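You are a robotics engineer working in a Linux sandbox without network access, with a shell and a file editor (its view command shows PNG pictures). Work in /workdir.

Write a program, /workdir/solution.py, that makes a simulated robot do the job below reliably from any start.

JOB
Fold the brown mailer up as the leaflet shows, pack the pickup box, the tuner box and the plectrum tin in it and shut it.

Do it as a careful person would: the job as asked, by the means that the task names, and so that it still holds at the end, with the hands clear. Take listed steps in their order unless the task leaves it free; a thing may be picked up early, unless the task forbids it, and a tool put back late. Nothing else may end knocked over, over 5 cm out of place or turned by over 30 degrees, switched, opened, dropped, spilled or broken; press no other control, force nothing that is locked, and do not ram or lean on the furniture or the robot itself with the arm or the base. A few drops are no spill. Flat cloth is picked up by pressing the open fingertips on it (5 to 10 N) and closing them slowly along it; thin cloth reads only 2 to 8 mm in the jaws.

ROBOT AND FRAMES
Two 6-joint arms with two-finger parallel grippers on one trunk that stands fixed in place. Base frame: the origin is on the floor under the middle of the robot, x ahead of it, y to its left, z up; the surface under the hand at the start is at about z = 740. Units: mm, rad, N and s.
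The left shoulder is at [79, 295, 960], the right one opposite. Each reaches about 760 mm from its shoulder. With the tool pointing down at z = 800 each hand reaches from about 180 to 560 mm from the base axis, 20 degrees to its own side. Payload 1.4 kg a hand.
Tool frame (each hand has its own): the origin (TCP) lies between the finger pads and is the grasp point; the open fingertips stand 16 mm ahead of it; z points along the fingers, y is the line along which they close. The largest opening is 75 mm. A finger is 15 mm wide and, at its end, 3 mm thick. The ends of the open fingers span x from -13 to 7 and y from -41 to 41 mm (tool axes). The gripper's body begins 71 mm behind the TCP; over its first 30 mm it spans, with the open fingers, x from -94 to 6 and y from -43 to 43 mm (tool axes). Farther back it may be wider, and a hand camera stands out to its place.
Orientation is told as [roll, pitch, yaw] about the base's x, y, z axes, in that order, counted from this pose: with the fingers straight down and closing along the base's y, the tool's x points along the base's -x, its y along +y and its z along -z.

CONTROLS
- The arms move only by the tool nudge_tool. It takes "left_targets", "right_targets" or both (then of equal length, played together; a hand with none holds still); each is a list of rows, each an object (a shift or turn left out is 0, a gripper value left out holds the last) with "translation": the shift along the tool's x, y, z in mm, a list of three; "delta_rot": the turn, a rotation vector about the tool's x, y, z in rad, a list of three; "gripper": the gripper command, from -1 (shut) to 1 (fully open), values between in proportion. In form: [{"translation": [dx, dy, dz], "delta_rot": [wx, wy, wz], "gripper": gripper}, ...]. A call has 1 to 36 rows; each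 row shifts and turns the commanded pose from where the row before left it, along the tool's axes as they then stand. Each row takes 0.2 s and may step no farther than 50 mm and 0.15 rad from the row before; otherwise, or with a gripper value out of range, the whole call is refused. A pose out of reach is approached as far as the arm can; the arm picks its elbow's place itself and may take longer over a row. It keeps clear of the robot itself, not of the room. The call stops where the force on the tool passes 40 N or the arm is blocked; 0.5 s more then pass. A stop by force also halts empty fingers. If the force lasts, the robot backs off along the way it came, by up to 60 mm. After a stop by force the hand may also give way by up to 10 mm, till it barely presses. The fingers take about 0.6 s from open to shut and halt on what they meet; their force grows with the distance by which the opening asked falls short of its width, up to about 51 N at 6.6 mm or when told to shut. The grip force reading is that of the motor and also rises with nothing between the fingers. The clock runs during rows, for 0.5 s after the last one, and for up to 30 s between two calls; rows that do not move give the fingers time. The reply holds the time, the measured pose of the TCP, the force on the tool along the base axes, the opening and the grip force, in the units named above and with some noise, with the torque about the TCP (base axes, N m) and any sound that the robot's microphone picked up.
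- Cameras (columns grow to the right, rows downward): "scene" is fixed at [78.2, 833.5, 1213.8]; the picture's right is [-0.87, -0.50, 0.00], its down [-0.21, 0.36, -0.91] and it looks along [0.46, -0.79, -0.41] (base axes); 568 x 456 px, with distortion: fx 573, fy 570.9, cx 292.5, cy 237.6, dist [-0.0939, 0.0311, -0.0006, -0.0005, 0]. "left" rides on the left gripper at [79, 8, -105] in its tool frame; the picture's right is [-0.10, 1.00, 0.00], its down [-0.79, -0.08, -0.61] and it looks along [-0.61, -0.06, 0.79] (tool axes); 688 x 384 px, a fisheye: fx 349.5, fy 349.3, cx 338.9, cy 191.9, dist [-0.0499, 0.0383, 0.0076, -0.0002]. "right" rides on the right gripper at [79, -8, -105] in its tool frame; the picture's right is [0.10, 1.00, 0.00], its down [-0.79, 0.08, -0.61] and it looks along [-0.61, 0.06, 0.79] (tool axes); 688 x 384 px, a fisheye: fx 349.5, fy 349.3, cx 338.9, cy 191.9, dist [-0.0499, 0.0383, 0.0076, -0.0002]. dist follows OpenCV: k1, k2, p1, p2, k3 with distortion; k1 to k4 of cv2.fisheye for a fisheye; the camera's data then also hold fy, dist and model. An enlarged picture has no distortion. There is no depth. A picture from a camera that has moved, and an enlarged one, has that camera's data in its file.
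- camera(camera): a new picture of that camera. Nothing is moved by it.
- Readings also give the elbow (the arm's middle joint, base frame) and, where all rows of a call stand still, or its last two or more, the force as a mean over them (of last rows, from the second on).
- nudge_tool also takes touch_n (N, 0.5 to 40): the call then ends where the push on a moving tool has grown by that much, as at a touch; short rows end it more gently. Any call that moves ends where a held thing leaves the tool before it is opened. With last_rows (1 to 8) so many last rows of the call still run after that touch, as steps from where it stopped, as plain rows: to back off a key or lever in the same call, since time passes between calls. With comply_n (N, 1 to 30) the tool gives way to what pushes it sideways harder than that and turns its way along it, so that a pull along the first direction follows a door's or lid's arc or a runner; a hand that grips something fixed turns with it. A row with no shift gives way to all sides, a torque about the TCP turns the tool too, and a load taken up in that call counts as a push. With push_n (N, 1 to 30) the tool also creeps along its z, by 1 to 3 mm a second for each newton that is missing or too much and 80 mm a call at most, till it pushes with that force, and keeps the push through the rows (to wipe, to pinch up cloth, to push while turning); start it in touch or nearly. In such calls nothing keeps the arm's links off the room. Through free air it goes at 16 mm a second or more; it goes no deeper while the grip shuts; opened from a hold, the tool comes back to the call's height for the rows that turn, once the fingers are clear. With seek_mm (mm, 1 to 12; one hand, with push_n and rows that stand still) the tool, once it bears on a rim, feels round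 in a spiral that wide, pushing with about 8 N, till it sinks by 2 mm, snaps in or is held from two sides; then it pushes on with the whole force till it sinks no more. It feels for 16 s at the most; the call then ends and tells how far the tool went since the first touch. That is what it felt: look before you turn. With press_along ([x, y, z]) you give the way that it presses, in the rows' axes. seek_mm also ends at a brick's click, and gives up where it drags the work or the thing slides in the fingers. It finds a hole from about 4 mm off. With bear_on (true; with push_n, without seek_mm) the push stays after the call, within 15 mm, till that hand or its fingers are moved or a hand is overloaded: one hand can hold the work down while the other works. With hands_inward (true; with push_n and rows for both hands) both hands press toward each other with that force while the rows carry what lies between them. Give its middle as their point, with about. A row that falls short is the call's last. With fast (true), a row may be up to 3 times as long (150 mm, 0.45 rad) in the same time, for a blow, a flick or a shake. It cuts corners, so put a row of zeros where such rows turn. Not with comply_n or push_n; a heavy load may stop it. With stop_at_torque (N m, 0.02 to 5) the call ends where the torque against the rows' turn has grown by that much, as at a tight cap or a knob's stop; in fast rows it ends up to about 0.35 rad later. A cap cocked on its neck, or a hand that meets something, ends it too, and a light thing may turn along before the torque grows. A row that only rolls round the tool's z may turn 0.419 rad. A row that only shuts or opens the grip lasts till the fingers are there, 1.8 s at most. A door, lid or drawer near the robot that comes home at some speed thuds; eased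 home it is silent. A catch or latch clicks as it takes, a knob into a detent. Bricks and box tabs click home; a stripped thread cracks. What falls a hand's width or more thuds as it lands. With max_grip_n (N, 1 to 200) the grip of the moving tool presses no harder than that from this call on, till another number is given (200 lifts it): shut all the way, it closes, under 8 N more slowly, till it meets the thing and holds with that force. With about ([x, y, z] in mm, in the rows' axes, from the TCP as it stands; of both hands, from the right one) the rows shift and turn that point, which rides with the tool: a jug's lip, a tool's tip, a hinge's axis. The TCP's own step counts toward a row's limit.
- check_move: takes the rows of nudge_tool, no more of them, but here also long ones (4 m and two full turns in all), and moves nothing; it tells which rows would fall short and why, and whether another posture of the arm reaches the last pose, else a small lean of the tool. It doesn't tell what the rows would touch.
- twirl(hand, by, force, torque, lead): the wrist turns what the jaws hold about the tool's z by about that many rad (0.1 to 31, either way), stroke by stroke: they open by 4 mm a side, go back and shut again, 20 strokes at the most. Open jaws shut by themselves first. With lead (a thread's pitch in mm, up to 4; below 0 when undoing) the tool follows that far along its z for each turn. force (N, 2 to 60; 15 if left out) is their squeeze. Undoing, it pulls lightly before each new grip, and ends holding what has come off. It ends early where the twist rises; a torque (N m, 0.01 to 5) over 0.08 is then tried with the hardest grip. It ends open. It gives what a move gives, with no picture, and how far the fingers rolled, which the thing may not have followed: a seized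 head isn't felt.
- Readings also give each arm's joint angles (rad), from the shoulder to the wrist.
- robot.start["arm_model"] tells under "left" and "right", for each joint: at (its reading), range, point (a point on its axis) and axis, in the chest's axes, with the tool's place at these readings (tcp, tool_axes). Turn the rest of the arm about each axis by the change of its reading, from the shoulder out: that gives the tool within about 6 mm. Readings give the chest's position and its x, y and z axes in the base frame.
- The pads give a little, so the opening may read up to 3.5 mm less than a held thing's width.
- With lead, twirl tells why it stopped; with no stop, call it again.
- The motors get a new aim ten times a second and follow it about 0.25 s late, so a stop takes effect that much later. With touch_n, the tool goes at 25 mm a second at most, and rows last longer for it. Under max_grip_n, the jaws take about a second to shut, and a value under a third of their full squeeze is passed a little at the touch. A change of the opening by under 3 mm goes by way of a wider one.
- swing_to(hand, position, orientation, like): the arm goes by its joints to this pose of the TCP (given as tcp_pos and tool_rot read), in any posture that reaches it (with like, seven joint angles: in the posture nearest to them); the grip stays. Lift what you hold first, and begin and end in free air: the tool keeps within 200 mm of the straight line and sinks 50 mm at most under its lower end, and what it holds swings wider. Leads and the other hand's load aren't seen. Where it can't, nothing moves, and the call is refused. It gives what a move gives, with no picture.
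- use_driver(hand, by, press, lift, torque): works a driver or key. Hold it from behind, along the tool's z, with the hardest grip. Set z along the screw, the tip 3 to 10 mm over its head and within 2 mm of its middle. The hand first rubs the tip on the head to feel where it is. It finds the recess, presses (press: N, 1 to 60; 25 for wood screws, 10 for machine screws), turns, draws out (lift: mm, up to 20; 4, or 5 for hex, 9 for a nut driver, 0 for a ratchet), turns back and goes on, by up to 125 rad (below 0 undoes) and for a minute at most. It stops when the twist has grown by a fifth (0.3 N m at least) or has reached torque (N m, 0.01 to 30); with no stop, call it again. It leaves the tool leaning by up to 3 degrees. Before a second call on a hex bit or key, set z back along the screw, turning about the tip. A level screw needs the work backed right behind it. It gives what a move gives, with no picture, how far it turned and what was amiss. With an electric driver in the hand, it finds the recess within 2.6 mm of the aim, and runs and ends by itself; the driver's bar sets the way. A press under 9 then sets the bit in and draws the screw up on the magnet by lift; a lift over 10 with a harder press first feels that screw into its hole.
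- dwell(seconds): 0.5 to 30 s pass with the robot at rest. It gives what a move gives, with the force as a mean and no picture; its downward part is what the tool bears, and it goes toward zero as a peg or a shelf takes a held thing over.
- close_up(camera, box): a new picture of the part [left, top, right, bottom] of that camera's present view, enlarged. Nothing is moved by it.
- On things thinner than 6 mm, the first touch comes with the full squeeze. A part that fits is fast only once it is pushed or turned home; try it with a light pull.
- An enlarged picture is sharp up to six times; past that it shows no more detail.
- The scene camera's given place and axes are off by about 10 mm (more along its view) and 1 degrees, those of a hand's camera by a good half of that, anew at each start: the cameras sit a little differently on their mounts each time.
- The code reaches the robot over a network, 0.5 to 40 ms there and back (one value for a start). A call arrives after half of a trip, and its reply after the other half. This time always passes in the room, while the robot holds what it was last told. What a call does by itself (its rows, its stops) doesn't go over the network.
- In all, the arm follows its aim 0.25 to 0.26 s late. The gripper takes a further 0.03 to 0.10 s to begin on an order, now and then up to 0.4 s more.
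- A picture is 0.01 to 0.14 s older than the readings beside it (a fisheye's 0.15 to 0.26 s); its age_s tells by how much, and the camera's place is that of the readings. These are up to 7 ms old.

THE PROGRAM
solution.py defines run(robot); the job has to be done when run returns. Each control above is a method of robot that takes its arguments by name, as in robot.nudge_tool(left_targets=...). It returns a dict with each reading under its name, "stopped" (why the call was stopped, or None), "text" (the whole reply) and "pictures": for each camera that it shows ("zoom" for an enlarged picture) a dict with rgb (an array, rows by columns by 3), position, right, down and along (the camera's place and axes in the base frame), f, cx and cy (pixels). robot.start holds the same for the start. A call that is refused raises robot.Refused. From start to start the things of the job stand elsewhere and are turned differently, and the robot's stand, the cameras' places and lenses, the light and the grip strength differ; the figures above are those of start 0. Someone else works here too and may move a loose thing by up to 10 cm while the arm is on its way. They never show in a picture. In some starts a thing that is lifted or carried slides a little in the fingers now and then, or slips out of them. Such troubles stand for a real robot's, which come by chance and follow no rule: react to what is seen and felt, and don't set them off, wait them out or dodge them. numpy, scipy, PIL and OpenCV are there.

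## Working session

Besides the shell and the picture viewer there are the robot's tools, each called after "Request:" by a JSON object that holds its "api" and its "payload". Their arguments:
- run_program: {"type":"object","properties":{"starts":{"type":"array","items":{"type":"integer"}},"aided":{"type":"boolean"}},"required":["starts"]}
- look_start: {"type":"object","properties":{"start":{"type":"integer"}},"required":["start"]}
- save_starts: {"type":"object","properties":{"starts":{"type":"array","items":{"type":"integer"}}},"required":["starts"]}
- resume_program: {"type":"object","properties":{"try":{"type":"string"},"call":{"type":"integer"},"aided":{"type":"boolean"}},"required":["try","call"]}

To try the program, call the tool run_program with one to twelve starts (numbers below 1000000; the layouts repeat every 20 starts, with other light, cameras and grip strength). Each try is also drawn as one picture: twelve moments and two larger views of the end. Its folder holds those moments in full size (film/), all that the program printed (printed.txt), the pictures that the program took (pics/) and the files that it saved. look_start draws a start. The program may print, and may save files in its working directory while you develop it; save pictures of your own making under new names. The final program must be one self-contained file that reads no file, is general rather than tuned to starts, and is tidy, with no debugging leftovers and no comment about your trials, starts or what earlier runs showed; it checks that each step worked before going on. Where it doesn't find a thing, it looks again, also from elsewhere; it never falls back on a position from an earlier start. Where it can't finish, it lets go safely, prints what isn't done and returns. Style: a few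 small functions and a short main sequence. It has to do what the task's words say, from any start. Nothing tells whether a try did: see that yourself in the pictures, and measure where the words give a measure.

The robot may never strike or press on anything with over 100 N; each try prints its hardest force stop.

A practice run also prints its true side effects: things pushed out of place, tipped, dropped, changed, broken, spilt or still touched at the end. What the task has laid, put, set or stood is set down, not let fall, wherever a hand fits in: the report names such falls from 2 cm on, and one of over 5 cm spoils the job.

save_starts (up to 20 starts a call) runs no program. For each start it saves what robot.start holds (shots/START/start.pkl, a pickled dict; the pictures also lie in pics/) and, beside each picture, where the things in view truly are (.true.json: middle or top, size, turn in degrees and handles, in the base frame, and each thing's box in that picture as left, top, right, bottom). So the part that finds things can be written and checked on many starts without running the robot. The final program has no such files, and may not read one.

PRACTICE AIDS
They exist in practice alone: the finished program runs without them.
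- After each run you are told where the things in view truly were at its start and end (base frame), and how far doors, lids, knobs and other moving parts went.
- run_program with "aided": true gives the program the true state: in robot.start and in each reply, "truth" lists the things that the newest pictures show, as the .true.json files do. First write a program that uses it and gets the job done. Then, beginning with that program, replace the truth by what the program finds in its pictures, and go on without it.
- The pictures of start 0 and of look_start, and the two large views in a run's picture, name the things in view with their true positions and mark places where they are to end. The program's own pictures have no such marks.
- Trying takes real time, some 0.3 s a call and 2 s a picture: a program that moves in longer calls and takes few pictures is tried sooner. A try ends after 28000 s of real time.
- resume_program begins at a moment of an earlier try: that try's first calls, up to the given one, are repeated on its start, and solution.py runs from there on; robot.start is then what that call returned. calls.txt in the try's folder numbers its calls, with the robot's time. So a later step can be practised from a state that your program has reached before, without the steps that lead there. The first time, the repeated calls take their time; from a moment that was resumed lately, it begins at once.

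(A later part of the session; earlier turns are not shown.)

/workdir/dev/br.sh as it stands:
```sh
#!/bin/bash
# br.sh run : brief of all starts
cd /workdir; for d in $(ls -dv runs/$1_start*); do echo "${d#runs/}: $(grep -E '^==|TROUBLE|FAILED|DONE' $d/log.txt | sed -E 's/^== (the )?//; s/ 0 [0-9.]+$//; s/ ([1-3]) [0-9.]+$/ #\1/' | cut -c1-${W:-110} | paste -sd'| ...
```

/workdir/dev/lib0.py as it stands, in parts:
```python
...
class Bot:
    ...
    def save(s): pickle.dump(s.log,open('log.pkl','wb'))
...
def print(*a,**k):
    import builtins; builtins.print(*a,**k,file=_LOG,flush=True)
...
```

Request:
{"api": "run_program", "payload": {"starts": [60,62], "aided": true}}

```text
start 60: the program ran to its end; ended at 1075 s after 472 calls; force stops 0; side effects: none; picture: runs/087_start60/film.png
truly, at the start (base frame, mm): brown mailer middle [378.0, 131.0, 741.0], turned -112.0 degrees; pickup box middle [510.0, 378.0, 749.0], turned -94.0 degrees; brown mailer inside top [382.0, 129.0, 743.0], turned -112.0 degrees; tuner box middle [480.0, -163.0, 748.0], turned -37.0 degrees; plectrum tin middle [357.0, -183.0, 748.0], turned -171.0 degrees; brown mailer right inner wall middle [304.0, -51.0, 741.0], turned to -0.0 degrees (shut 90.0, open 0.0); brown mailer left front ear middle [341.0, 262.0, 741.0], turned to -0.0 degrees (shut 90.0, open 0.0); brown mailer right wall top middle [318.0, -17.0, 741.0], turned to -0.0 degrees (shut 90.0, open 0.0); brown mailer front wall middle [299.0, 163.0, 741.0], turned to 0.0 degrees (shut 90.0, open 0.0); brown mailer right outer wall middle [332.0, 17.0, 741.0], turned to 0.0 degrees (shut 90.0, open 0.0); brown mailer right front ear middle [260.0, 63.0, 741.0], turned to -0.0 degrees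 (shut 90.0, open 0.0); brown mailer left outer wall middle [425.0, 244.0, 741.0], turned to -0.0 degrees (shut 90.0, open 0.0); brown mailer left wall top middle [439.0, 279.0, 741.0], turned to -0.0 degrees (shut 90.0, open 0.0); brown mailer right back ear middle [415.0, -1.0, 741.0], turned to 0.0 degrees (shut 90.0, open 0.0); brown mailer left inner wall middle [453.0, 312.0, 741.0], turned to -0.0 degrees (shut 90.0, open 0.0); brown mailer left back ear middle [497.0, 198.0, 741.0], turned to 0.0 degrees (shut 90.0, open 0.0)
truly, at the end (base frame, mm): brown mailer middle [389.0, 101.0, 741.0], turned -93.0 degrees; brown mailer right wall top middle [385.0, 16.0, 810.0], turned to 90.1 degrees (shut 90.0, open 0.0); brown mailer left wall top middle [394.0, 186.0, 809.0], turned to 93.0 degrees (shut 90.0, open 0.0); brown mailer right outer wall middle [385.0, 13.0, 776.0], turned to 89.6 degrees (shut 90.0, open 0.0); brown mailer left outer wall middle [394.0, 190.0, 776.0], turned to 89.6 degrees (shut 90.0, open 0.0); brown mailer right inner wall middle [385.0, 20.0, 776.0], turned to 89.2 degrees (shut 90.0, open 0.0); brown mailer right lid wing middle [389.0, 30.0, 783.0], turned to 103.1 degrees (shut 90.0, open 0.0); brown mailer left inner wall middle [393.0, 183.0, 776.0], turned to 86.4 degrees (shut 90.0, open 0.0); brown mailer left lid wing middle [396.0, 172.0, 783.0], turned to 103.1 degrees (shut 90.0, open 0.0); brown mailer lid middle [391.0, 101.0, 807.0], turned to 92.8 degrees (shut 90.0, open 0.0); brown mailer front wall middle [338.0, 104.0, 775.0], turned to 89.6 degrees (shut 90.0, open 0.0); brown mailer tuck flap middle [341.0, 104.0, 774.0], turned to 86.7 degrees (shut 90.0, open 0.0); brown mailer back wall middle [441.0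, 99.0, 776.0], turned to 89.8 degrees (shut 90.0, open 0.0); red plug middle [383.0, -275.0, 747.0], turned -90.0 degrees; red patch lead middle [284.0, -305.0, 743.0]; red plug middle [383.0, -335.0, 747.0], turned -90.0 degrees
truly, parts that move: brown mailer right inner wall turns from 90 (shut) to 0 (open) degrees: -0 at the start, -0.1 to 110 on the way, 89.2 at the end; brown mailer left front ear turns from 90 (shut) to 0 (open) degrees: -0 at the start, -4 to 162.6 on the way, 89.9 at the end; brown mailer right wall top turns from 90 (shut) to 0 (open) degrees: -0 at the start, -0.1 to 98.4 on the way, 90.1 at the end; brown mailer front wall turns from 90 (shut) to 0 (open) degrees: 0 at the start, 0 to 136.8 on the way, 89.6 at the end; brown mailer right outer wall turns from 90 (shut) to 0 (open) degrees: 0 at the start, 0 to 90.4 on the way, 89.6 at the end; brown mailer right front ear turns from 90 (shut) to 0 (open) degrees: -0 at the start, -4 to 154.3 on the way, 89.4 at the end; brown mailer left outer wall turns from 90 (shut) to 0 (open) degrees: -0 at the start, -0 to 90.4 on the way, 89.6 at the end; brown mailer left wall top turns from 90 (shut) to 0 (open) degrees: -0 at the start, -0 to 94.3 on the way, 93 at the end

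start 62: the program ran to its end; ended at 1163 s after 503 calls; force stops 2, the hardest at 40 N; side effects: none; picture: runs/087_start62/film.png
truly, at the start (base frame, mm): brown mailer middle [373.0, 4.0, 741.0], turned -56.0 degrees; pickup box middle [605.0, 322.0, 749.0], turned 54.0 degrees; brown mailer inside top [376.0, 6.0, 743.0], turned -56.0 degrees; tuner box middle [588.0, -64.0, 748.0], turned -172.0 degrees; plectrum tin middle [637.0, -169.0, 748.0], turned 138.0 degrees; brown mailer left back ear middle [383.0, 140.0, 741.0], turned to 0.0 degrees (shut 90.0, open 0.0); brown mailer left wall top middle [284.0, 137.0, 741.0], turned to -0.0 degrees (shut 90.0, open 0.0); brown mailer left outer wall middle [305.0, 106.0, 741.0], turned to -0.0 degrees (shut 90.0, open 0.0); brown mailer left inner wall middle [264.0, 168.0, 741.0], turned to -0.0 degrees (shut 90.0, open 0.0); brown mailer left lid wing middle [457.0, 182.0, 741.0], turned to 0.0 degrees (shut 90.0, open 0.0); brown mailer back wall middle [444.0, 51.0, 741.0], turned to -0.0 degrees (shut 90.0, open 0.0); brown mailer left front ear middle [243.0, 47.0, 741.0], turned to -0.0 degrees (shut 90.0, open 0.0); brown mailer lid middle [514.0, 97.0, 741.0], turned to -0.0 degrees (shut 90.0, open 0.0); brown mailer right front ear middle [362.0, -132.0, 741.0], turned to -0.0 degrees (shut 90.0, open 0.0); brown mailer front wall middle [301.0, -43.0, 741.0], turned to 0.0 degrees (shut 90.0, open 0.0); brown mailer tuck flap middle [581.0, 142.0, 741.0], turned to -0.0 degrees (shut 90.0, open 0.0)
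truly, at the end (base frame, mm): brown mailer middle [386.0, 73.0, 741.0], turned -91.0 degrees; brown mailer right wall top middle [385.0, -12.0, 809.0], turned to 91.4 degrees (shut 90.0, open 0.0); brown mailer left wall top middle [387.0, 158.0, 809.0], turned to 93.2 degrees (shut 90.0, open 0.0); brown mailer right outer wall middle [385.0, -15.0, 776.0], turned to 89.6 degrees (shut 90.0, open 0.0); brown mailer right inner wall middle [385.0, -8.0, 776.0], turned to 88.0 degrees (shut 90.0, open 0.0); brown mailer left outer wall middle [387.0, 162.0, 776.0], turned to 89.6 degrees (shut 90.0, open 0.0); brown mailer right lid wing middle [387.0, 2.0, 783.0], turned to 103.1 degrees (shut 90.0, open 0.0); brown mailer left inner wall middle [387.0, 155.0, 776.0], turned to 86.2 degrees (shut 90.0, open 0.0); brown mailer left lid wing middle [389.0, 144.0, 783.0], turned to 103.1 degrees (shut 90.0, open 0.0); brown mailer lid middle [387.0, 73.0, 807.0], turned to 91.7 degrees (shut 90.0, open 0.0); brown mailer front wall middle [334.0, 74.0, 775.0], turned to 89.5 degrees (shut 90.0, open 0.0); brown mailer back wall middle [437.0, 73.0, 776.0], turned to 90.9 degrees (shut 90.0, open 0.0); red patch lead middle [334.0, -305.0, 743.0]; red plug middle [433.0, -275.0, 747.0], turned -90.0 degrees; red plug middle [433.0, -335.0, 747.0], turned -90.0 degrees; yellow plug middle [423.0, -395.0, 745.0], turned -90.0 degrees
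truly, parts that move: brown mailer left back ear turns from 90 (shut) to 0 (open) degrees: 0 at the start, -41.4 to 140.8 on the way, 89.5 at the end; brown mailer left wall top turns from 90 (shut) to 0 (open) degrees: -0 at the start, -0.1 to 94.3 on the way, 93.2 at the end; brown mailer left outer wall turns from 90 (shut) to 0 (open) degrees: -0 at the start, -0 to 90.5 on the way, 89.6 at the end; brown mailer left inner wall turns from 90 (shut) to 0 (open) degrees: -0 at the start, -0.1 to 134.1 on the way, 86.2 at the end; brown mailer left lid wing turns from 90 (shut) to 0 (open) degrees: 0 at the start, 0 to 172 on the way, 103.1 at the end; brown mailer back wall turns from 90 (shut) to 0 (open) degrees: -0 at the start, -0.1 to 151.6 on the way, 90.9 at the end; brown mailer left front ear turns from 90 (shut) to 0 (open) degrees: -0 at the start, -3.7 to 158.8 on the way, 90 at the end; brown mailer lid turns from 90 (shut) to 0 (open) degrees: -0 at the start, -26.7 to 91.8 on the way, 91.7 at the end
```

```bash
cd /workdir; dev/br.sh 087; grep -h "look" runs/087_start62/log.txt | cut -c1-150; grep -n -B14 -A6 "TROUBLE" runs/087_start62/log.txt | cut -c1-210 | head -70
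```

```text
087_start60: making room|making room #1|back wall|front wall|left ears|right ears|right side|left side|packing the pickup box|packing the tuner box|packing the plectrum tin|lid's wings|shutting the lid|DONE 1073.0
087_start62: making room|back wall|front wall|TROUBLE stopped in row 8 (left hand): the force on the tool passed its limit at 40 N (the readings are from af|front wall #1|TROUBLE stopped in row 7 (left hand): the force on the tool passed its limit at 40 N (the readings are from af|front wall #2|left ears|right ears|right side|left side|packing the pickup box|packing the tuner box|packing the plectrum tin|lid's wings|shutting the lid|DONE 1160.9
[94]look [377.1   4.2  33.6] q32 | err [-1.  -0.6  0. ]
[109]look [380.6   6.2  33.2] q35 lw=42 | err [-0.6 -0.8 -0.3]
[113]look [352.5  89.5   0.7] q34 | err [ 0.2 -0.8  0.1]
[131]look [350.5  89.5   1. ] q37 f=11 b=43 | err [0.3 0.1 0.4]
[135]look [379.   87.    0.7] q38 | err [ 0.7 -1.2  0.1]
[141]look [370.5  82.    2. ] q37 b=31 l=2 lw=21 rw=0 | err [-0.7  0.8  0.4]
[158]look [370.   80.    1.7] q34 b=83 lw=25 | err [-1.2 -0.2  0.1] l:-11 lbe:-22
[174]look [375.  81.   1.] q35 b=73 l=-7 rw=-3 | err [-1.2 -0.2  0.4] lbe:-21 rbe:-24
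[191]look [408.5  89.    6.7] q15 q32 f=38 | err [-0.7  0.2  1.1] lbe:-18 rbe:-19
[196]look [403.5 110.5   8. ] q33 b=87 l=-3 lw=73 rw=0 | err [-1.8  0.8  0.4] lbe:-18 lw:25 rbe:-20
[200]look [394.5  94.5   0.3] q35 b=92 l=-7 lw=25 | err [-0.8  0.5  0.8] lbe:-18 rbe:-20
[204]look [383.5  90.    0. ] q36 | err [-1.8  0.9  0.4] lbe:-18 rbe:-20
[210]look [384.  90.   0.] q37 b=89 l=-11 rw=-1 | err [-1.3  0.9  0.4] lbe:-18 rbe:-20
[225]look [385.5  88.5   0. ] q35 f=83 b=72 | err [-0.7 -0.6  0.4] lbe:-18 rbe:-20
[230]look [384.   88.5  -0.3] q36 | err [-2.2 -0.6  0.1] lbe:-18 rbe:-20
[247]look [386.5  87.5  -0.3] q35 f=66 b=80 lfe=96 lbe=84 | err [-0.7 -0.6  0.1] rbe:-20
[252]look [386.5  87.5  -0.3] q34 f=70 | err [-0.7 -0.6  0.1] rbe:-20
[269]look [385.5  88.    0. ] q36 f=67 b=66 rfe=94 rbe=88 | err [-1.7 -0.1  0.4]
[275]look [387.  88.   0.] q40 f=90 b=69 | err [-1.2  0.9  0.4]
[282]look [388.   87.5   0.3] q39 b=90 | err [-1.2  0.4  0.8]
[310]look [390.   88.    0.7] q38 l=-12 lw=21 ro=88 rt=88 ri=88 | err [-0.2 -0.1  1.1]
[316]look [390.   88.    0.7] q39 rw=1 | err [-1.2 -0.1  1.1]
[323]look [391.   88.    0.7] q38 b=92 l=-6 lw=6 | err [-0.2 -0.1  1.1]
[353]look [389.5  69.5   1.7] q35 b=84 lo=92 lt=86 li=86 lw=11 rw=-4 | err [ 0.4 -1.6  1.1]
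[379]look [388.   69.5   1.7] q33 | err [-1.1 -1.6  1.1]
[404]look [389.5  70.5   1.3] q34 | err [ 0.4 -0.6  0.8]
[430]look [389.   70.    1.7] q33 | err [-0.1 -1.1  1.1]
[435]look [389.  72.   0.] q32 rw=0 | err [ 0.9 -0.1 -0.6] lw:2
[446]look [386.5  76.   -2. ] q30 lw=7 | err [-0.5 -2.1  1.4] rw:172
[460]look [389.5  77.   -1. ] q32 lw=104 rw=104 | err [-1.7 -0.1  0.4]
[466]look [391.5  76.5  -1. ] q33 rw=100 | err [0.3 0.5 0.4] lt:94
[480]look [391.5  76.5  -1. ] q33 b=91 l=9 f=42 | err [0.3 0.5 0.4] lt:94
[502]look [390.5  74.5  -0.7] q35 l=91 f=86 | err [-0.6  0.4  0.8]
64-[141]look [370.5  82.    2. ] q37 b=31 l=2 lw=21 rw=0 | err [-0.7  0.8  0.4]
65-[143]hold r:-36,0,-0 e-6,-2,-4 F0,-1,18 w0 
66-[144]under l:151,113,42 e-0,3,-2 F3,1,-1 w0 
67-[145]b110 l:40,78,69 e3,12,10 F2,7,6 w0 bm@366,80,741,1,0 llw=27 bw=104
68-[146]b123 l:9,74,51 e-17,8,3 F-1,5,6 w0 lbe=-2 l=-1 bw=135
69-[147]b134 l:6,74,48 e-16,8,11 F1,6,10 w0 lbe=-7 l=-5 bw=139
70-[148]back l:-4,76,37 e-23,10,12 F4,8,20 w0 lbe=-28 l=-20 bw=148
71-[150]off l:79,190,103 e-1,-0,2 F-4,-2,1 w0 bm@366,79,741,2,0 bw=89 lbe=-22 l=-11
72-[158]look [370.   80.    1.7] q34 b=83 lw=25 | err [-1.2 -0.2  0.1] l:-11 lbe:-22
73-== the front wall 0 297.3
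74-[159] l:27,6,17 e-2,0,2 F-3,-0,1 w0 bw=78 rbe=-25
75-[160]hold l:21,9,3 e-8,3,-1 F4,3,23 w0 bw=76
76-[162]a45 r:-89,-23,26 e0,0,0 F0,-0,-0 w52 bm@370,80,741,1,0
77-   STOP stopped in row 8 (left hand): the force on the tool passed its limit at 40 N (the readings are from after the stop); the commanded pose is now the measured one ['stops so far: 1, the hardest at 40 N'
78:TROUBLE stopped in row 8 (left hand): the force on the tool passed its limit at 40 N (the readings are from after the stop); the commanded pose is now the mea
79-[167] r:-87,-22,27 e2,0,1 F-1,0,-0 w66 bm@371,80,741,1,0 fw=12
80-[174]look [375.  81.   1.] q35 b=73 l=-7 rw=-3 | err [-1.2 -0.2  0.4] lbe:-21 rbe:-24
81-== the front wall 1 327.3
82-[176]hold l:22,11,2 e-6,5,-1 F3,1,23 w0 
83-[178]a45 r:-77,-21,49 e-6,6,1 F-5,1,0 w45 fw=41 rbe=-23
84-[179]front r:-54,-32,66 e0,0,0 F-0,-1,0 w24 bm@398,89,746,3,5 fw=47 lbe=-18 rbe=-19
85-   STOP stopped in row 7 (left hand): the force on the tool passed its limit at 40 N (the readings are from after the stop); the commanded pose is now the measured one ['stops so far: 2, the hardest at 40 N'
86:TROUBLE stopped in row 7 (left hand): the force on the tool passed its limit at 40 N (the readings are from after the stop); the commanded pose is now the mea
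87-[181] l:34,3,11 e0,1,-1 F1,-1,1 w0 bm@398,90,745,3,4
88-[182] l:21,29,29 e-12,3,-8 F1,0,-1 w0 bm@404,88,742,6,0 fw=39 bw=77
89-[191]look [408.5  89.    6.7] q15 q32 f=38 | err [-0.7  0.2  1.1] lbe:-18 rbe:-19
90-== the front wall 2 360.6
91-[192] r:66,-68,124 e3,0,9 F1,-1,1 w60 bm@393,106,741,9,0
92-[193]gripped r:61,-67,116 e-3,1,2 F-0,-1,2 w2 bm@399,108,742,8,0 l=-5 bw=87
```

```bash
cd /workdir; ls runs/087_start62/*.png; sed -n 158,182p runs/087_start62/calls.txt | cut -c1-200; grep -h -A1 "the front wall 0" runs/08[257]_start*/log.txt | grep -v "==\|--" | head -0; for d in runs/08[57]_start*; do echo -n "${d#runs/} "; grep -A5 "== the front wall 0" $d/log.txt | grep "hold" | head -1 | cut -c1-80; done; python3 - <<'E'
from PIL import Image; import glob
f=sorted(glob.glob('/workdir/runs/087_start62/s*trouble.png')); ims=[Image.open(x) for x in f]; W=sum(i.width for i in ims); o=Image.new('RGB',(W,ims[0].height)); x=0
for i in ims: o.paste(i,(x,0)); x+=i.width
o.save('/tmp/g.png'); print(o.size)
E
```

```text
runs/087_start62/film.png
runs/087_start62/s163_trouble.png
runs/087_start62/s180_trouble.png
runs/087_start62/s503_end.png
158 297.3 s camera
159 304.2 s nudge_tool
160 306.4 s nudge_tool
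161 310.8 s nudge_tool
162 312.8 s nudge_tool
163 312.8 s close_up
164 313.7 s nudge_tool
165 314.9 s nudge_tool
166 316.4 s nudge_tool
167 317.3 s nudge_tool
168 318.4 s nudge_tool
169 320.0 s nudge_tool
170 324.8 s nudge_tool
171 326.0 s dwell
172 326.1 s camera
173 327.3 s dwell
174 327.3 s camera
175 334.2 s nudge_tool
176 336.4 s nudge_tool
177 340.8 s nudge_tool
178 343.9 s nudge_tool
179 345.8 s nudge_tool
180 345.8 s close_up
181 346.7 s nudge_tool
182 347.9 s nudge_tool
085_start41 [194]hold l:22,11,3 e-6,5,-1 F1,2,24 w0 bm@370,-16,741,-1,0 bw=71
085_start44 [159]hold l:23,9,3 e-6,3,-1 F1,2,25 w0 bm@379,54,741,0,0 bw=72
085_start46 [158]hold l:19,8,2 e-10,2,-2 F3,-0,23 w0 bm@371,50,741,1,0
085_start47 [156]hold l:20,7,1 e-8,1,-3 F2,-0,19 w0 bm@387,9,741,1,0 bw=70
085_start48 [164]hold l:22,12,2 e-7,6,-2 F-2,1,26 w0 bm@368,61,741,-1,0 bw=68 l=-0
085_start49 [185]hold l:20,7,2 e-8,1,-2 F2,-1,22 w0 bm@379,88,741,-2,0 bw=66 l=-0
085_start50 [149]hold l:21,9,1 e-8,3,-3 F3,-1,20 w0 bm@379,67,741,-2,0 bw=70
085_start52 [154]hold l:20,8,3 e-8,2,-1 F2,-1,21 w0 bm@382,-22,741,-2,0
085_start53 [176]hold l:23,7,1 e-5,1,-2 F2,-1,15 w0 bm@386,-73,741,-3,0
085_start54 [146]hold l:22,8,2 e-7,2,-2 F2,-1,19 w0 bm@380,-31,741,-1,0 bw=74
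085_start57 [177]hold l:21,7,1 e-8,1,-3 F2,-1,21 w0 bm@380,31,741,0,0 bw=69 l=-0
085_start58 [158]hold l:22,11,3 e-7,5,-1 F2,2,22 w0 bm@362,-15,741,-2,0
087_start60 [181]hold l:20,8,2 e-9,2,-2 F3,-0,23 w0 bm@378,97,741,0,0 bw=70
087_start62 [160]hold l:21,9,3 e-8,3,-1 F4,3,23 w0 bw=76
(1136, 453)
```

View /tmp/g.png

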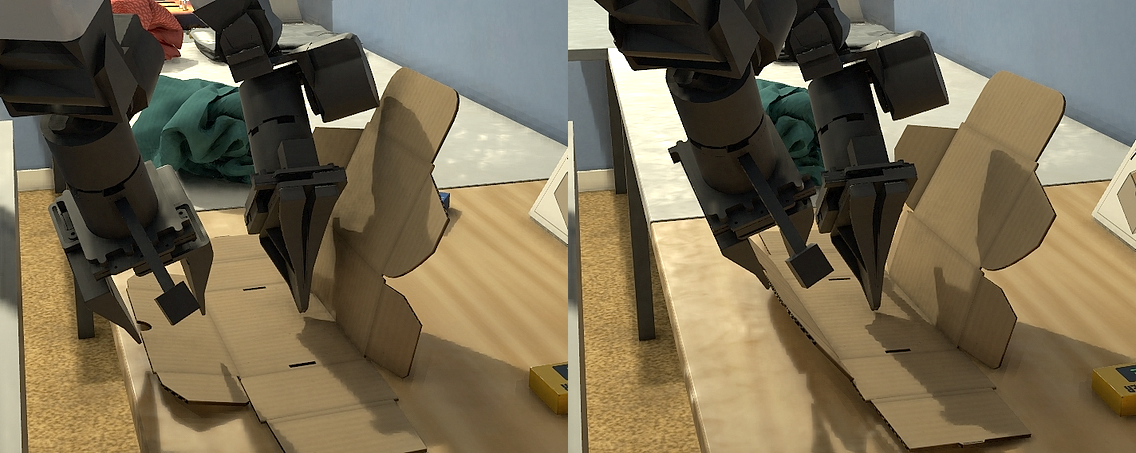

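```bash
cd /workdir; ls; wc -l src/*.py; cat dev/mk.sh; cat dev/e28.py; cat dev/devlib.py
```

```text
__pycache__
dev
pics
runs
shots
solution.py
src
start0
  108 src/a_geometry.py
  221 src/b_arms.py
   42 src/c_model.py
   74 src/c_views.py
  173 src/d_blank.py
  128 src/d_mailer.py
  303 src/e_fold.py
   98 src/f_things.py
  106 src/g_lid.py
  230 src/h_handling.py
  164 src/y_main.py
 1647 total
#!/bin/bash
cd /workdir; cat src/[a-y]_*.py dev/devlib.py dev/$1.py > solution.py; python3 -m py_compile solution.py
def run(robot): job(robot,0,tries=3)
# ---------------------------------------------------------------- DEV
import pickle, builtins, os
from PIL import Image
np.set_printoptions(precision=1,suppress=True,linewidth=200)
_LOG=open('log.txt','w')
def note(*a): builtins.print(*[f'{x:.1f}' if isinstance(x,float) else x for x in a],file=_LOG,flush=True)
QUIET=[0]; TR={}; S={}; FAR=[]
def far(*a): FAR.append(a)
def short(k): return ''.join(w[0] for w in k.split())
def tr(r):
    T={t['name'].replace('brown mailer ',''):t for t in r.get('truth',[])}; TR.update(T)
    out=[]
    for k,t in T.items():
        if 'now' in t and abs(t['now']-S.get(('ang',k),0))>1.5: S['ang',k]=t['now']; out.append(f"{short(k)}={t['now']:.0f}")
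        if k in('brown mailer','pickup box','tuner box','plectrum tin'):
            s=f"{short(k)}@{t['centre'][0]:.0f},{t['centre'][1]:.0f},{t['centre'][2]:.0f},{t['yaw']+90:.0f},{t['tilt']}"
            if s!=S.get(('pos',k)): S['pos',k]=s; out.append(s)
    return ' '.join(out)
class Spy:
    def __init__(s,robot): s._r=robot; s.start=robot.start; s.Refused=robot.Refused; s.n=0
    def __getattr__(s,k):
        def f(**kw):
            r=s.last=getattr(s._r,k)(**kw); s.n+=1
            if r.get('stopped') and 'left the tool' in r['stopped']: note(f'   [{s.n}] left the tool')
            return r
        return f
_move=Rig.move
def move(s,paths,tag='',**k):
    err=None
    try: ok=_move(s,paths,**k)
    except Failed as e: ok=False; err=e
    r=s.reply; f=lambda a:','.join(f'{x:.0f}' for x in a); B=S.get('box',np.eye(4))
    t=tr(r); snd=[l for l in r['text'].split('\n') if 'sound' in l or 'heard' in l]
    if tag or (t and not QUIET[0]) or not ok or snd:
        note(f'[{s.robot.n}]{tag}',*[f"{NAME[h][0]}:{f(apply(inverse(B)@s[h].pose,TIP))} e{f(B[:3,:3].T@(s[h].pose-s[h].goal)[:3,3])} F{f(B[:3,:3].T@s[h].force)} w{s[h].width:.0f}" for h in (NAME if S.get('both') else paths)],*snd,t)
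    if FAR: note('   FAR',len(FAR),*max(FAR,key=lambda a:a[2])); FAR.clear()
    if not ok: note('   STOP',r['stopped'],[l for l in r['text'].split('\n') if not l.startswith(('left_','right_','chest','time_s')) and 'joints allow' not in l])
    if err: raise err
    return ok
Rig.move=move
def begin(robot,run=None,call=None):
    rig=S['rig']=Rig(Spy(robot)); S['hist']={}
    if run:
        H=pickle.load(open(f'/workdir/runs/{run}/hist.pkl','rb')); n=max(k for k in H if k<=call); h=H[n]
        for sd,a in rig.arms.items(): v=h['arms'][sd]; a.errors,a.aim,a.opening,a.sent,a.push=v if len(v)>3 else (*v,v[1],np.zeros(3)); a.sent=np.r_[a.sent[:6],a.opening]
        S.update(h['S']); TR.update(h['TR']); rig.robot.n=call; S['hist']={k:v for k,v in H.items() if k<=n}; note('resumed',n)
    else:
        S['scene']=robot.start['pictures']['scene']; tr(robot.start)
        S['box']=calibrate(rig); t=TR.get('brown mailer')
        if t: S['W']=S['box']@inverse(on_table(*t['centre'][:2],t['yaw']+90))
        rig.go(LEFT,75,tag='calibrated')
    S['strict']=1
    return rig
def truebox():
    S.setdefault('W',S['box']@inverse(on_table(350,23,2)))
    t=TR['brown mailer']; S['box']=S['W']@on_table(*t['centre'][:2],t['yaw']+90); return S['box']
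def shot(rig,name,X=(0,0,50),half=170):
    if S.get('fake'): return
    v=View(S['scene']); X=apply(S['box'],X); c=v.pixels(X); h=half*v.picture['f']/apply(inverse(v.pose),X)[2]; H,W=v.light.shape
    r=rig.robot.close_up(camera='scene',box=[int(x) for x in(max(0,c[0]-h*1.25),max(0,c[1]-h),min(W,c[0]+h*1.25),min(H,c[1]+h))])
    im=r['pictures']['zoom']['rgb']; im=np.clip((im/255.)**.8*255*1.15,0,255).astype('u1')
    Image.fromarray(im).save(f's{rig.robot.n:03d}_{name}.png'); t=tr(r)
    if t: note(f'[{rig.robot.n}]pic {name}',t)
    return View(r['pictures']['zoom'])
def hand(rig,side,name):
    if S.get('fake'): return
    v=rig.look(side); Image.fromarray(v.picture['rgb']).save(f's{rig.robot.n:03d}_{name}.png'); t=tr(rig.robot.last)
    if t: note(f'[{rig.robot.n}]pic {name}',t)
    return v
def now(name):
    t=TR.get(name); return t['now'] if t else np.nan
def peek(rig,side):
    if not S.get('fake'): rig.look(side); tr(rig.robot.last)
def tipshot(rig,side,name,c=None,half=22):
    if S.get('fake'): return
    if c is None:
        v=rig.look(side); c=v.pixels(apply(rig[side].pose,S['tip']))
    r=rig.robot.close_up(camera=NAME[side],box=[int(x) for x in(c[0]-half*1.8,c[1]-half,c[0]+half*1.8,c[1]+half)]); tr(r)
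    Image.fromarray(r['pictures']['zoom']['rgb']).save(f's{rig.robot.n:03d}_{name}.png'); return c
def canreach(rig,side,T):
    """ask the controller about a straight move from the present aim"""
    a=rig[side]; q,miss=a.joints_for(T)
    if miss>2: return f'ik{miss:.0f}'
    step=inverse(a.chain(a.sent[:6])[0])@a.chain(q)[0]
    t=rig.robot.check_move(**{NAME[side]+'_targets':[{'translation':step[:3,3].tolist(),'delta_rot':rotvec(step[:3,:3]).tolist()}]})['text']
    import re
    m=re.search(r'row \d+: ([^\n;.]*)',t)
    return m.group(1)[-28:] if m else 'ok'

def guarded(f):
    def run(robot):
        try: f(robot)
        except Failed as e: note('FAILED',str(e)[:80]); shot(S.pop('rig'),'failed',(0,0,70),190)
    return run

def ang(rig,side,t):
    r=rig.reply; n=NAME[side]; a=[now(f'{n} {k}') for k in('outer wall','wall top','inner wall')]
    tab=88+68*cos(a[0])+7*cos(a[0]+a[1])+69*cos(sum(a)),1.5+68*sin(a[0])+7*sin(a[0]+a[1])+69*sin(sum(a))
    note('  ',t,vec(*a),'tab %.1f %.1f'%tab,'N',r[n+'_grasp_force'],'w',rig[side].width,'walls',now('front wall'),now('back wall'))

def pack_view(v):
    return dict(picture=v.picture,pose=v.pose,side=v.arm.side if v.arm else 0)

LONG={'front':'front wall','back':'back wall','lid':'lid','flap':'tuck flap',**{f'{n} {a}':f'{n} {b}' for n in('left','right') for a,b in(('front ear','front ear'),('back ear','back ear'),('outer','outer wall'),('top','wall top'),('inner','inner wall'),('wing','lid wing'))}}
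def truthing(name):
    tr(S['rig'].robot.last); t=TR.get(name)
    return '' if not t else 'true '+str(flat_place(S['W']@on_table(*t['centre'][:2],t['yaw'])))+f" z{t['centre'][2]} t{t['tilt']}"
_look=Rig.look
def look(s,side):
    v=_look(s,side); v.n=s.robot.n; v.t=tr(s.robot.last); v.seen=[t['name'].replace('brown mailer ','') for t in s.robot.last.get('truth',[])]
    if v.t: note(f'[{v.n}]pic',v.t)
    return v
Rig.look=look
LOOKS=[]
def true_mailer(): return truebox(),{k:now(v) for k,v in LONG.items()}
def record(rig,views,box,angles,out):
    LOOKS.append(dict(job=S.get('job'),aims=S.get('aims'),prior=(box,dict(angles)),out=out,true=true_mailer() if TR else None,TR=dict(TR),W=S.get('W'),hands={h:(a.pose,a.width) for h,a in rig.arms.items()},card={h:a.card for h,a in rig.arms.items()},
        views=[dict(n=v.n,side=v.arm.side,pose=v.pose,seen=v.seen,picture={**v.picture,'rgb':cv2.imencode('.png',v.picture['rgb'])[1]}) for v in views]))
    with open('looks.pkl','ab') as f: pickle.dump(LOOKS.pop(),f)
_sight=globals().get('sight_mailer')
def sight_mailer(rig,views,box,angles,aims):
    S['qs']=[]; out=_sight(rig,views,box,angles,aims); S['aims']=aims
    record(rig,views,box,angles,out)
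    if not out: note(f'[{rig.robot.n}]look NOT SEEN',S['qs']); return out
    err=[]
    if TR:
        b,a=true_mailer(); err=['| err',flat_place(inverse(b)@out[0]),*[f'{short(k)}:{v:.0f}' for k,v in a.items() if abs(v-out[1][k])>8]]
    S['box']=out[0]
    note(f'[{rig.robot.n}]look',flat_place(out[0]),*['q%.0f'%(q*100) for q in S['qs']],*[f'{short(k)}={v:.0f}' for k,v in out[1].items() if abs(v-angles[k])>2.5],*err); return out
def mark(rig,bench):
    S['marks']={**S.get('marks',{}),rig.robot.n:S['job']}; note('   mark',rig.robot.n)
    pickle.dump(dict(bench=bench.__dict__|{'room':bench.room.room},card={h:a.card for h,a in rig.arms.items()},arms={h:(a.errors,a.aim,a.opening,a.sent,a.push) for h,a in rig.arms.items()},S={k:v for k,v in S.items() if k not in('hist','rig')},TR=dict(TR)),open(f'mark{rig.robot.n}.pkl','wb'))
def restore(robot,run,call):
    rig=S['rig']=Rig(Spy(robot)); S['hist']={}; M=pickle.load(open(f'/workdir/runs/{run}/mark{call}.pkl','rb')); S.update(M['S']); TR.update(M['TR']); rig.robot.n=call
    for h,a in rig.arms.items(): a.errors,a.aim,a.opening,a.sent,a.push=M['arms'][h]; a.card=M['card'][h]
    b=Bench.__new__(Bench); b.__dict__.update(M['bench']); b.room=Room.__new__(Room); b.room.room=M['bench']['room']
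    return rig,b
def job(robot,aid=1,run=None,call=None,until=None,tries=2):
    if run: rig,bench=restore(robot,run,call); skip=S['job']
    else:
        rig=begin(robot); S['strict']=0; bench=Bench(rig,S['box']); skip=None; note('lane',bench.lane)
        for n,T in bench.things.items(): note('   thing',n,flat_place(T),truthing(n))
    S['aid']=aid; S['tries']=tries; S['strict']=0
    try:
        for st in steps(rig,bench):
            if st[0]==until: S['job']=until; mark(rig,bench); break
            if skip and st[0]!=skip: continue
            skip=None; attempt(rig,bench,*st)
        note('DONE',rig.reply['time_s'])
    except Failed as e: note('FAILED',str(e)[:80],rig.reply['time_s'])
    shot(rig,'end',(0,0,70),190)
```

```bash
cd /workdir; cat src/a_geometry.py src/b_arms.py
```

```text
"""Fold a roll-end mailer, pack three things in it and shut it.

Lengths are in mm and angles in degrees, but for the joints (rad).
Box axes: u toward the lid, v to the left, w up, from the table under the middle of the floor.
"""
import re
from contextlib import suppress

import cv2
import numpy as np
from scipy.ndimage import distance_transform_edt
from scipy.optimize import least_squares
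from scipy.spatial.transform import Rotation

TABLE, CARD = 740.0, 3.0
LEFT, RIGHT = 1, -1
NAME = {LEFT: 'left', RIGHT: 'right'}
TIP, PALM = np.array([0, 0, 16.0]), np.array([5, 0, -65.0])


class Failed(Exception):
    """A step could not be done."""


# ---------------------------------------------------------------- geometry

def vec(*values):
    return np.array(values, float)


def unit(v):
    return np.asarray(v, float) / np.linalg.norm(v)


def rotation(rotvec):
    return cv2.Rodrigues(np.asarray(rotvec, float))[0]


def rotvec(R):
    return Rotation.from_matrix(R).as_rotvec()


def turn(axis, degrees):
    return rotation(unit(axis) * np.radians(degrees))


def frame(R=np.eye(3), p=(0, 0, 0)):
    T = np.eye(4)
    T[:3, :3], T[:3, 3] = R, p
    return T


def offset(x):
    """The small move with shift x[:3] and rotation vector x[3:]."""
    return frame(rotation(x[3:6]), x[:3])


def hinge(point, axis, degrees):
    R = turn(axis, degrees)
    return frame(R, point - R @ point)


def apply(T, points):
    return np.asarray(points, float) @ T[:3, :3].T + T[:3, 3]


def inverse(T):
    return frame(T[:3, :3].T, -T[:3, :3].T @ T[:3, 3])


def on_table(x, y, yaw):
    return frame(turn((0, 0, 1), yaw), (x, y, TABLE))


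def pointing(fingers, camera):
    """Tool axes with the fingers along the first direction and the camera toward the second."""
    z = unit(fingers)
    x = unit(camera - z * np.dot(camera, z))
    return np.stack([x, np.cross(z, x), z], 1)


def tool(place, R, point=TIP):
    """The tool pose that brings a point of the tool to a place."""
    return frame(R, place - R @ point)


def backed(pose, distance):
    return pose @ frame(p=(0, 0, -distance))


def blend(A, B, share):
    R = A[:3, :3] @ rotation(share * rotvec(A[:3, :3].T @ B[:3, :3]))
    return frame(R, A[:3, 3] + share * (B[:3, 3] - A[:3, 3]))


def gap(A, B):
    """Distance and angle (rad) between two poses."""
    return np.linalg.norm(A[:3, 3] - B[:3, 3]), np.linalg.norm(rotvec(A[:3, :3].T @ B[:3, :3]))


def cos(degrees):
    return np.cos(np.radians(degrees))


def sin(degrees):
    return np.sin(np.radians(degrees))


# ---------------------------------------------------------------- arms

def hand_shape(opening):
    """Points on the two fingers, the gripper's body and its camera, in the tool's axes."""
    slices = ((16, -8, 2), (0, -20, 6.5), (-20, -35, 12), (-40, -55, 19), (-58, -97, 24))
    finger = vec(*[(x, opening / 2 + y, z) for z, back, thick in slices for x in (4, back / 2, back) for y in (0, thick)])
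    body = vec(*[(x, y, z) for x in (4, -46, -97) for y in (-43, 0, 43) for z in (-71, -90)])
    return finger, finger * (1, -1, 1), body, vec((100, 25, -105), (100, -25, -105), (-76, 0, -200))


class Arm:
    """One arm: its model, its errors (joint offsets, base, camera mount) and its present aim."""
    JOINTS = [0, 1, 3, 4, 5, 6]
    STIFFNESS = vec(80, 80, 80, 10, 10, 10) * 1000
    SPREAD = np.r_[[.012] * 3, [.04] * 3, [10] * 3, [.005] * 3, [5] * 3, [.009] * 3]

    def __init__(self, side, start):
        self.side, self.name = side, NAME[side]
        model, chest = start['arm_model'][self.name], vec(*start['chest position'])
        self.at, limits, points, axes = (np.array(model[k])[self.JOINTS] for k in ('at', 'range', 'point', 'axis'))
        self.range = (limits + [.045, -.045]).T
        self.range[0, 2] = .45
        self.points, self.axes = points + chest, axes / np.linalg.norm(axes, axis=1)[:, None]
        self.home = frame(Rotation.from_matrix(np.array(model['tool_axes']).T).as_matrix(), model['tcp'] + chest)
        self.errors = np.zeros(18)
        self.read(start)
        self.opening = self.width
        self.relax()

    def relax(self):
        self.aim, self.sent, self.push = self.joints, np.r_[self.joints, self.opening], np.zeros(3)
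        self.bearing, self.contact = False, TIP

    def chain(self, joints):
        """The tool pose as the robot reckons it, and the joints' points and axes."""
        R, t, points, axes = np.eye(3), np.zeros(3), [], []
        for point, axis, angle in zip(self.points, self.axes, joints - self.at):
            points.append(R @ point + t)
            axes.append(R @ axis)
            R = R @ rotation(axis * angle)
            t = points[-1] - R @ point
        return frame(R, t) @ self.home, np.array(points), np.array(axes)

    def solve(self, T, joints, limits=(-np.inf, np.inf)):
        """The joint angles near the given ones for a reckoned pose, and the miss that is left."""
        for _ in range(40):
            now, points, axes = self.chain(joints)
            miss = np.r_[T[:3, 3] - now[:3, 3], 150 * rotvec(T[:3, :3] @ now[:3, :3].T)]
            J = np.vstack([np.cross(axes, now[:3, 3] - points).T, 150 * axes.T])
            wanted = joints + 1e-6 * np.sign(J.T @ miss)
            J *= np.clip(wanted, *limits) == wanted
            step = np.linalg.solve(J.T @ J + (4 + np.linalg.norm(miss) * 20) * np.eye(6), J.T @ miss)
            if abs(step).max() < 3e-5:
                break
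            joints = np.clip(joints + step * min(1, .4 / abs(step).max()), *limits)
        return joints, np.linalg.norm(miss)

    def base(self, errors):
        shoulder = frame(p=self.points[0])
        return shoulder @ offset(errors[6:12]) @ inverse(shoulder)

    def true_pose(self, joints, errors=None):
        errors = self.errors if errors is None else errors
        return self.base(errors) @ self.chain(joints + errors[:6])[0]

    def true_camera(self, joints, given, errors=None):
        errors = self.errors if errors is None else errors
        mount = frame(p=(79, 0, -105))
        in_tool = mount @ offset(errors[12:]) @ inverse(mount) @ inverse(self.chain(joints)[0]) @ given
        return self.true_pose(joints, errors) @ in_tool

    def joints_for(self, T, near=None):
        near = self.aim if near is None else near
        joints, miss = self.solve(inverse(self.base(self.errors)) @ T, near + self.errors[:6], self.range + self.errors[:6])
        return joints - self.errors[:6], miss

    def reaches(self, *poses):
        joints = self.at
        for T in poses:
            joints, miss = self.joints_for(T, joints)
            if miss > 1:
                return False
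        return True

    def read(self, reply):
        R = Rotation.from_euler('xyz', reply[self.name + '_tool_rot']).as_matrix() * [-1, 1, -1]
        rough = np.array(reply[self.name + '_joint angles'])[self.JOINTS]
        self.joints = self.solve(frame(R, reply[self.name + '_tcp_pos']), rough)[0]
        self.width = reply[self.name + '_grip_width']
        self.force = vec(*reply[self.name + '_ft_force'])

    @property
    def pose(self):
        return self.true_pose(self.joints)

    @property
    def goal(self):
        return self.true_pose(self.aim)

    def leg(self, waypoint):
        """Pose, force and opening before and after a waypoint."""
        before = [self.goal, self.push, self.opening]
        after = list(before)
        for part in waypoint if isinstance(waypoint, tuple) else (waypoint,):
            after[2 - np.ndim(part)] = part
        return before, after

    def head_for(self, T, push, opening):
        """Aim at a true pose; gives the joints and the opening to ask for, so that the fingertips push with a force there."""
        self.aim, miss = self.joints_for(T)
        if miss > 2: far(self.name, T[:3, 3], miss, self.aim)
        if miss > 30 and not S.get('fake'):
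            raise Failed(f'the {self.name} hand cannot reach {T[:3, 3].round()}')
        self.push, self.opening = push, opening
        pose, points, axes = self.chain(self.aim)
        levers = np.cross(axes, apply(pose, self.contact) - points)
        give = levers @ push / self.STIFFNESS
        give /= max(1, np.linalg.norm(give @ levers) / 138, abs(give[1]) / .14)
        return np.r_[np.clip(self.aim + give, *self.range), opening]

    def row(self, target):
        step = inverse(self.chain(self.sent[:6])[0]) @ self.chain(target[:6])[0]
        self.sent = target
        return {'translation': step[:3, 3].tolist(), 'delta_rot': rotvec(step[:3, :3]).tolist(),
                'gripper': float(np.clip(target[6] / 37.5 - 1, -1, 1))}

    def fall_short(self, start, end, miss):
        """Note where the command stands after a row that missed its end by a distance and an angle."""
        length = gap(self.chain(start[:6])[0], self.chain(end[:6])[0])
        self.sent = end + (start - end) * min(1, np.sum(miss * vec(1, 100)) / (length @ vec(1, 100) + 1e-6))


class Rig:
    """Both arms and the cameras, in true coordinates."""

    def __init__(self, robot):
        self.robot = robot
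        self.arms = {side: Arm(side, robot.start) for side in NAME}
        self.reply, self.clicks = robot.start, 0

    def __getitem__(self, side):
        return self.arms[side]

    def take(self, reply):
        self.reply = reply
        self.clicks += 'click' in reply['text']
        for arm in self.arms.values():
            arm.read(reply)

    def move(self, paths, step=40, rest=0, free=False, **options):
        """Play paths {side: [waypoint, ...]} together.

        A waypoint is a pose, an opening, a force to push with, or a tuple of these; what it leaves out stays.
        """
        plan = []
        for k in range(max(map(len, paths.values()))):
            legs = {self[side]: self[side].leg(path[k] if k < len(path) else ()) for side, path in paths.items()}
            count = max(self.steps(a[0], b[0], step, np.linalg.norm(a[1] - b[1]) * 2) for a, b in legs.values())
            for share in np.arange(1, count + 1) / count:
                plan.append({arm: arm.head_for(blend(a[0], b[0], share), *(x + share * (y - x) for x, y in zip(a[1:], b[1:])))
                             for arm, (a, b) in legs.items()})
        done = self.play(plan + plan[-1:] * (rest + free), **options)
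        for side in paths if free else ():
            self[side].sent = np.r_[self[side].joints, self[side].opening]
        return done

    def play(self, plan, **options):
        """Send a plan, a list of {arm: joints and opening}; False if a pose was out of reach."""
        for arm in plan[0]:
            arm.bearing = options.get('bear_on', False)
        loose = [arm for arm in self.arms.values() if not arm.bearing]
        pressing, shortfalls = {arm: arm.sent for arm in loose if arm.push.any()}, 0
        while plan and shortfalls < 4:
            plan, before = self.in_rows(plan), {arm: arm.sent for arm in plan[0]}
            rows = {arm.name + '_targets': [arm.row(entry[arm]) for entry in plan[:36]] for arm in plan[0]}
            self.take(self.robot.nudge_tool(**rows, **options))
            stop = self.reply['stopped']
            short = re.findall(r'(\w+) hand out of reach.*?row (\d+).*?short by ([\d.]+) mm and ([\d.]+)', self.reply['text'])
            if stop and 'left the tool' in stop:
                for arm in loose:
                    arm.sent = np.r_[arm.joints, arm.opening]
                first = {**pressing, **{arm: arm.sent for arm in plan[0]}}
                plan = self.in_rows([first], 12) + [{**first, **entry} for entry in plan[int(re.search(r'row (\d+)', stop)[1]):] or plan[-1:]]
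            elif stop:
                for arm in self.arms.values():
                    arm.relax()
                raise Failed(stop)
            elif short:
                row, misses = int(short[0][1]), {name: vec(*miss) for name, _, *miss in short}
                for arm in plan[0]:
                    arm.fall_short([before, *plan][row - 1][arm], plan[row - 1][arm], misses.get(arm.name, 0))
                plan, shortfalls = plan[row:], shortfalls + 1
                note('   short', row, short, len(plan))
            else:
                if 'out of reach' in self.reply['text']: note('   UNPARSED', self.reply['text'][:400])
                plan = plan[36:]
        return not shortfalls

    def in_rows(self, plan, step=44):
        """The plan with no step longer than a row may be."""
        rows = [{arm: arm.sent for arm in plan[0]}]
        for entry in plan:
            before = rows[-1]
            count = max(self.steps(arm.chain(before[arm][:6])[0], arm.chain(entry[arm][:6])[0], step) for arm in entry)
            rows += [{arm: before[arm] + (entry[arm] - before[arm]) * k / count for arm in entry} for k in range(1, count + 1)]
        return rows[1:]

    @staticmethod
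    def steps(A, B, step, more=0):
        distance, angle = gap(A, B)
        return max(1, int(np.ceil(max((distance + more) / step, angle * 320 / min(step * 2.5, max(step, 40))))))

    def go(self, side, *path, **options):
        return self.move({side: path}, **options)

    def look(self, side):
        """A picture from a hand's camera, once the arm has stopped swinging."""
        self.take(self.robot.dwell(seconds=.7))
        return View(self.robot.camera(camera=NAME[side])['pictures'][NAME[side]], self[side])
```

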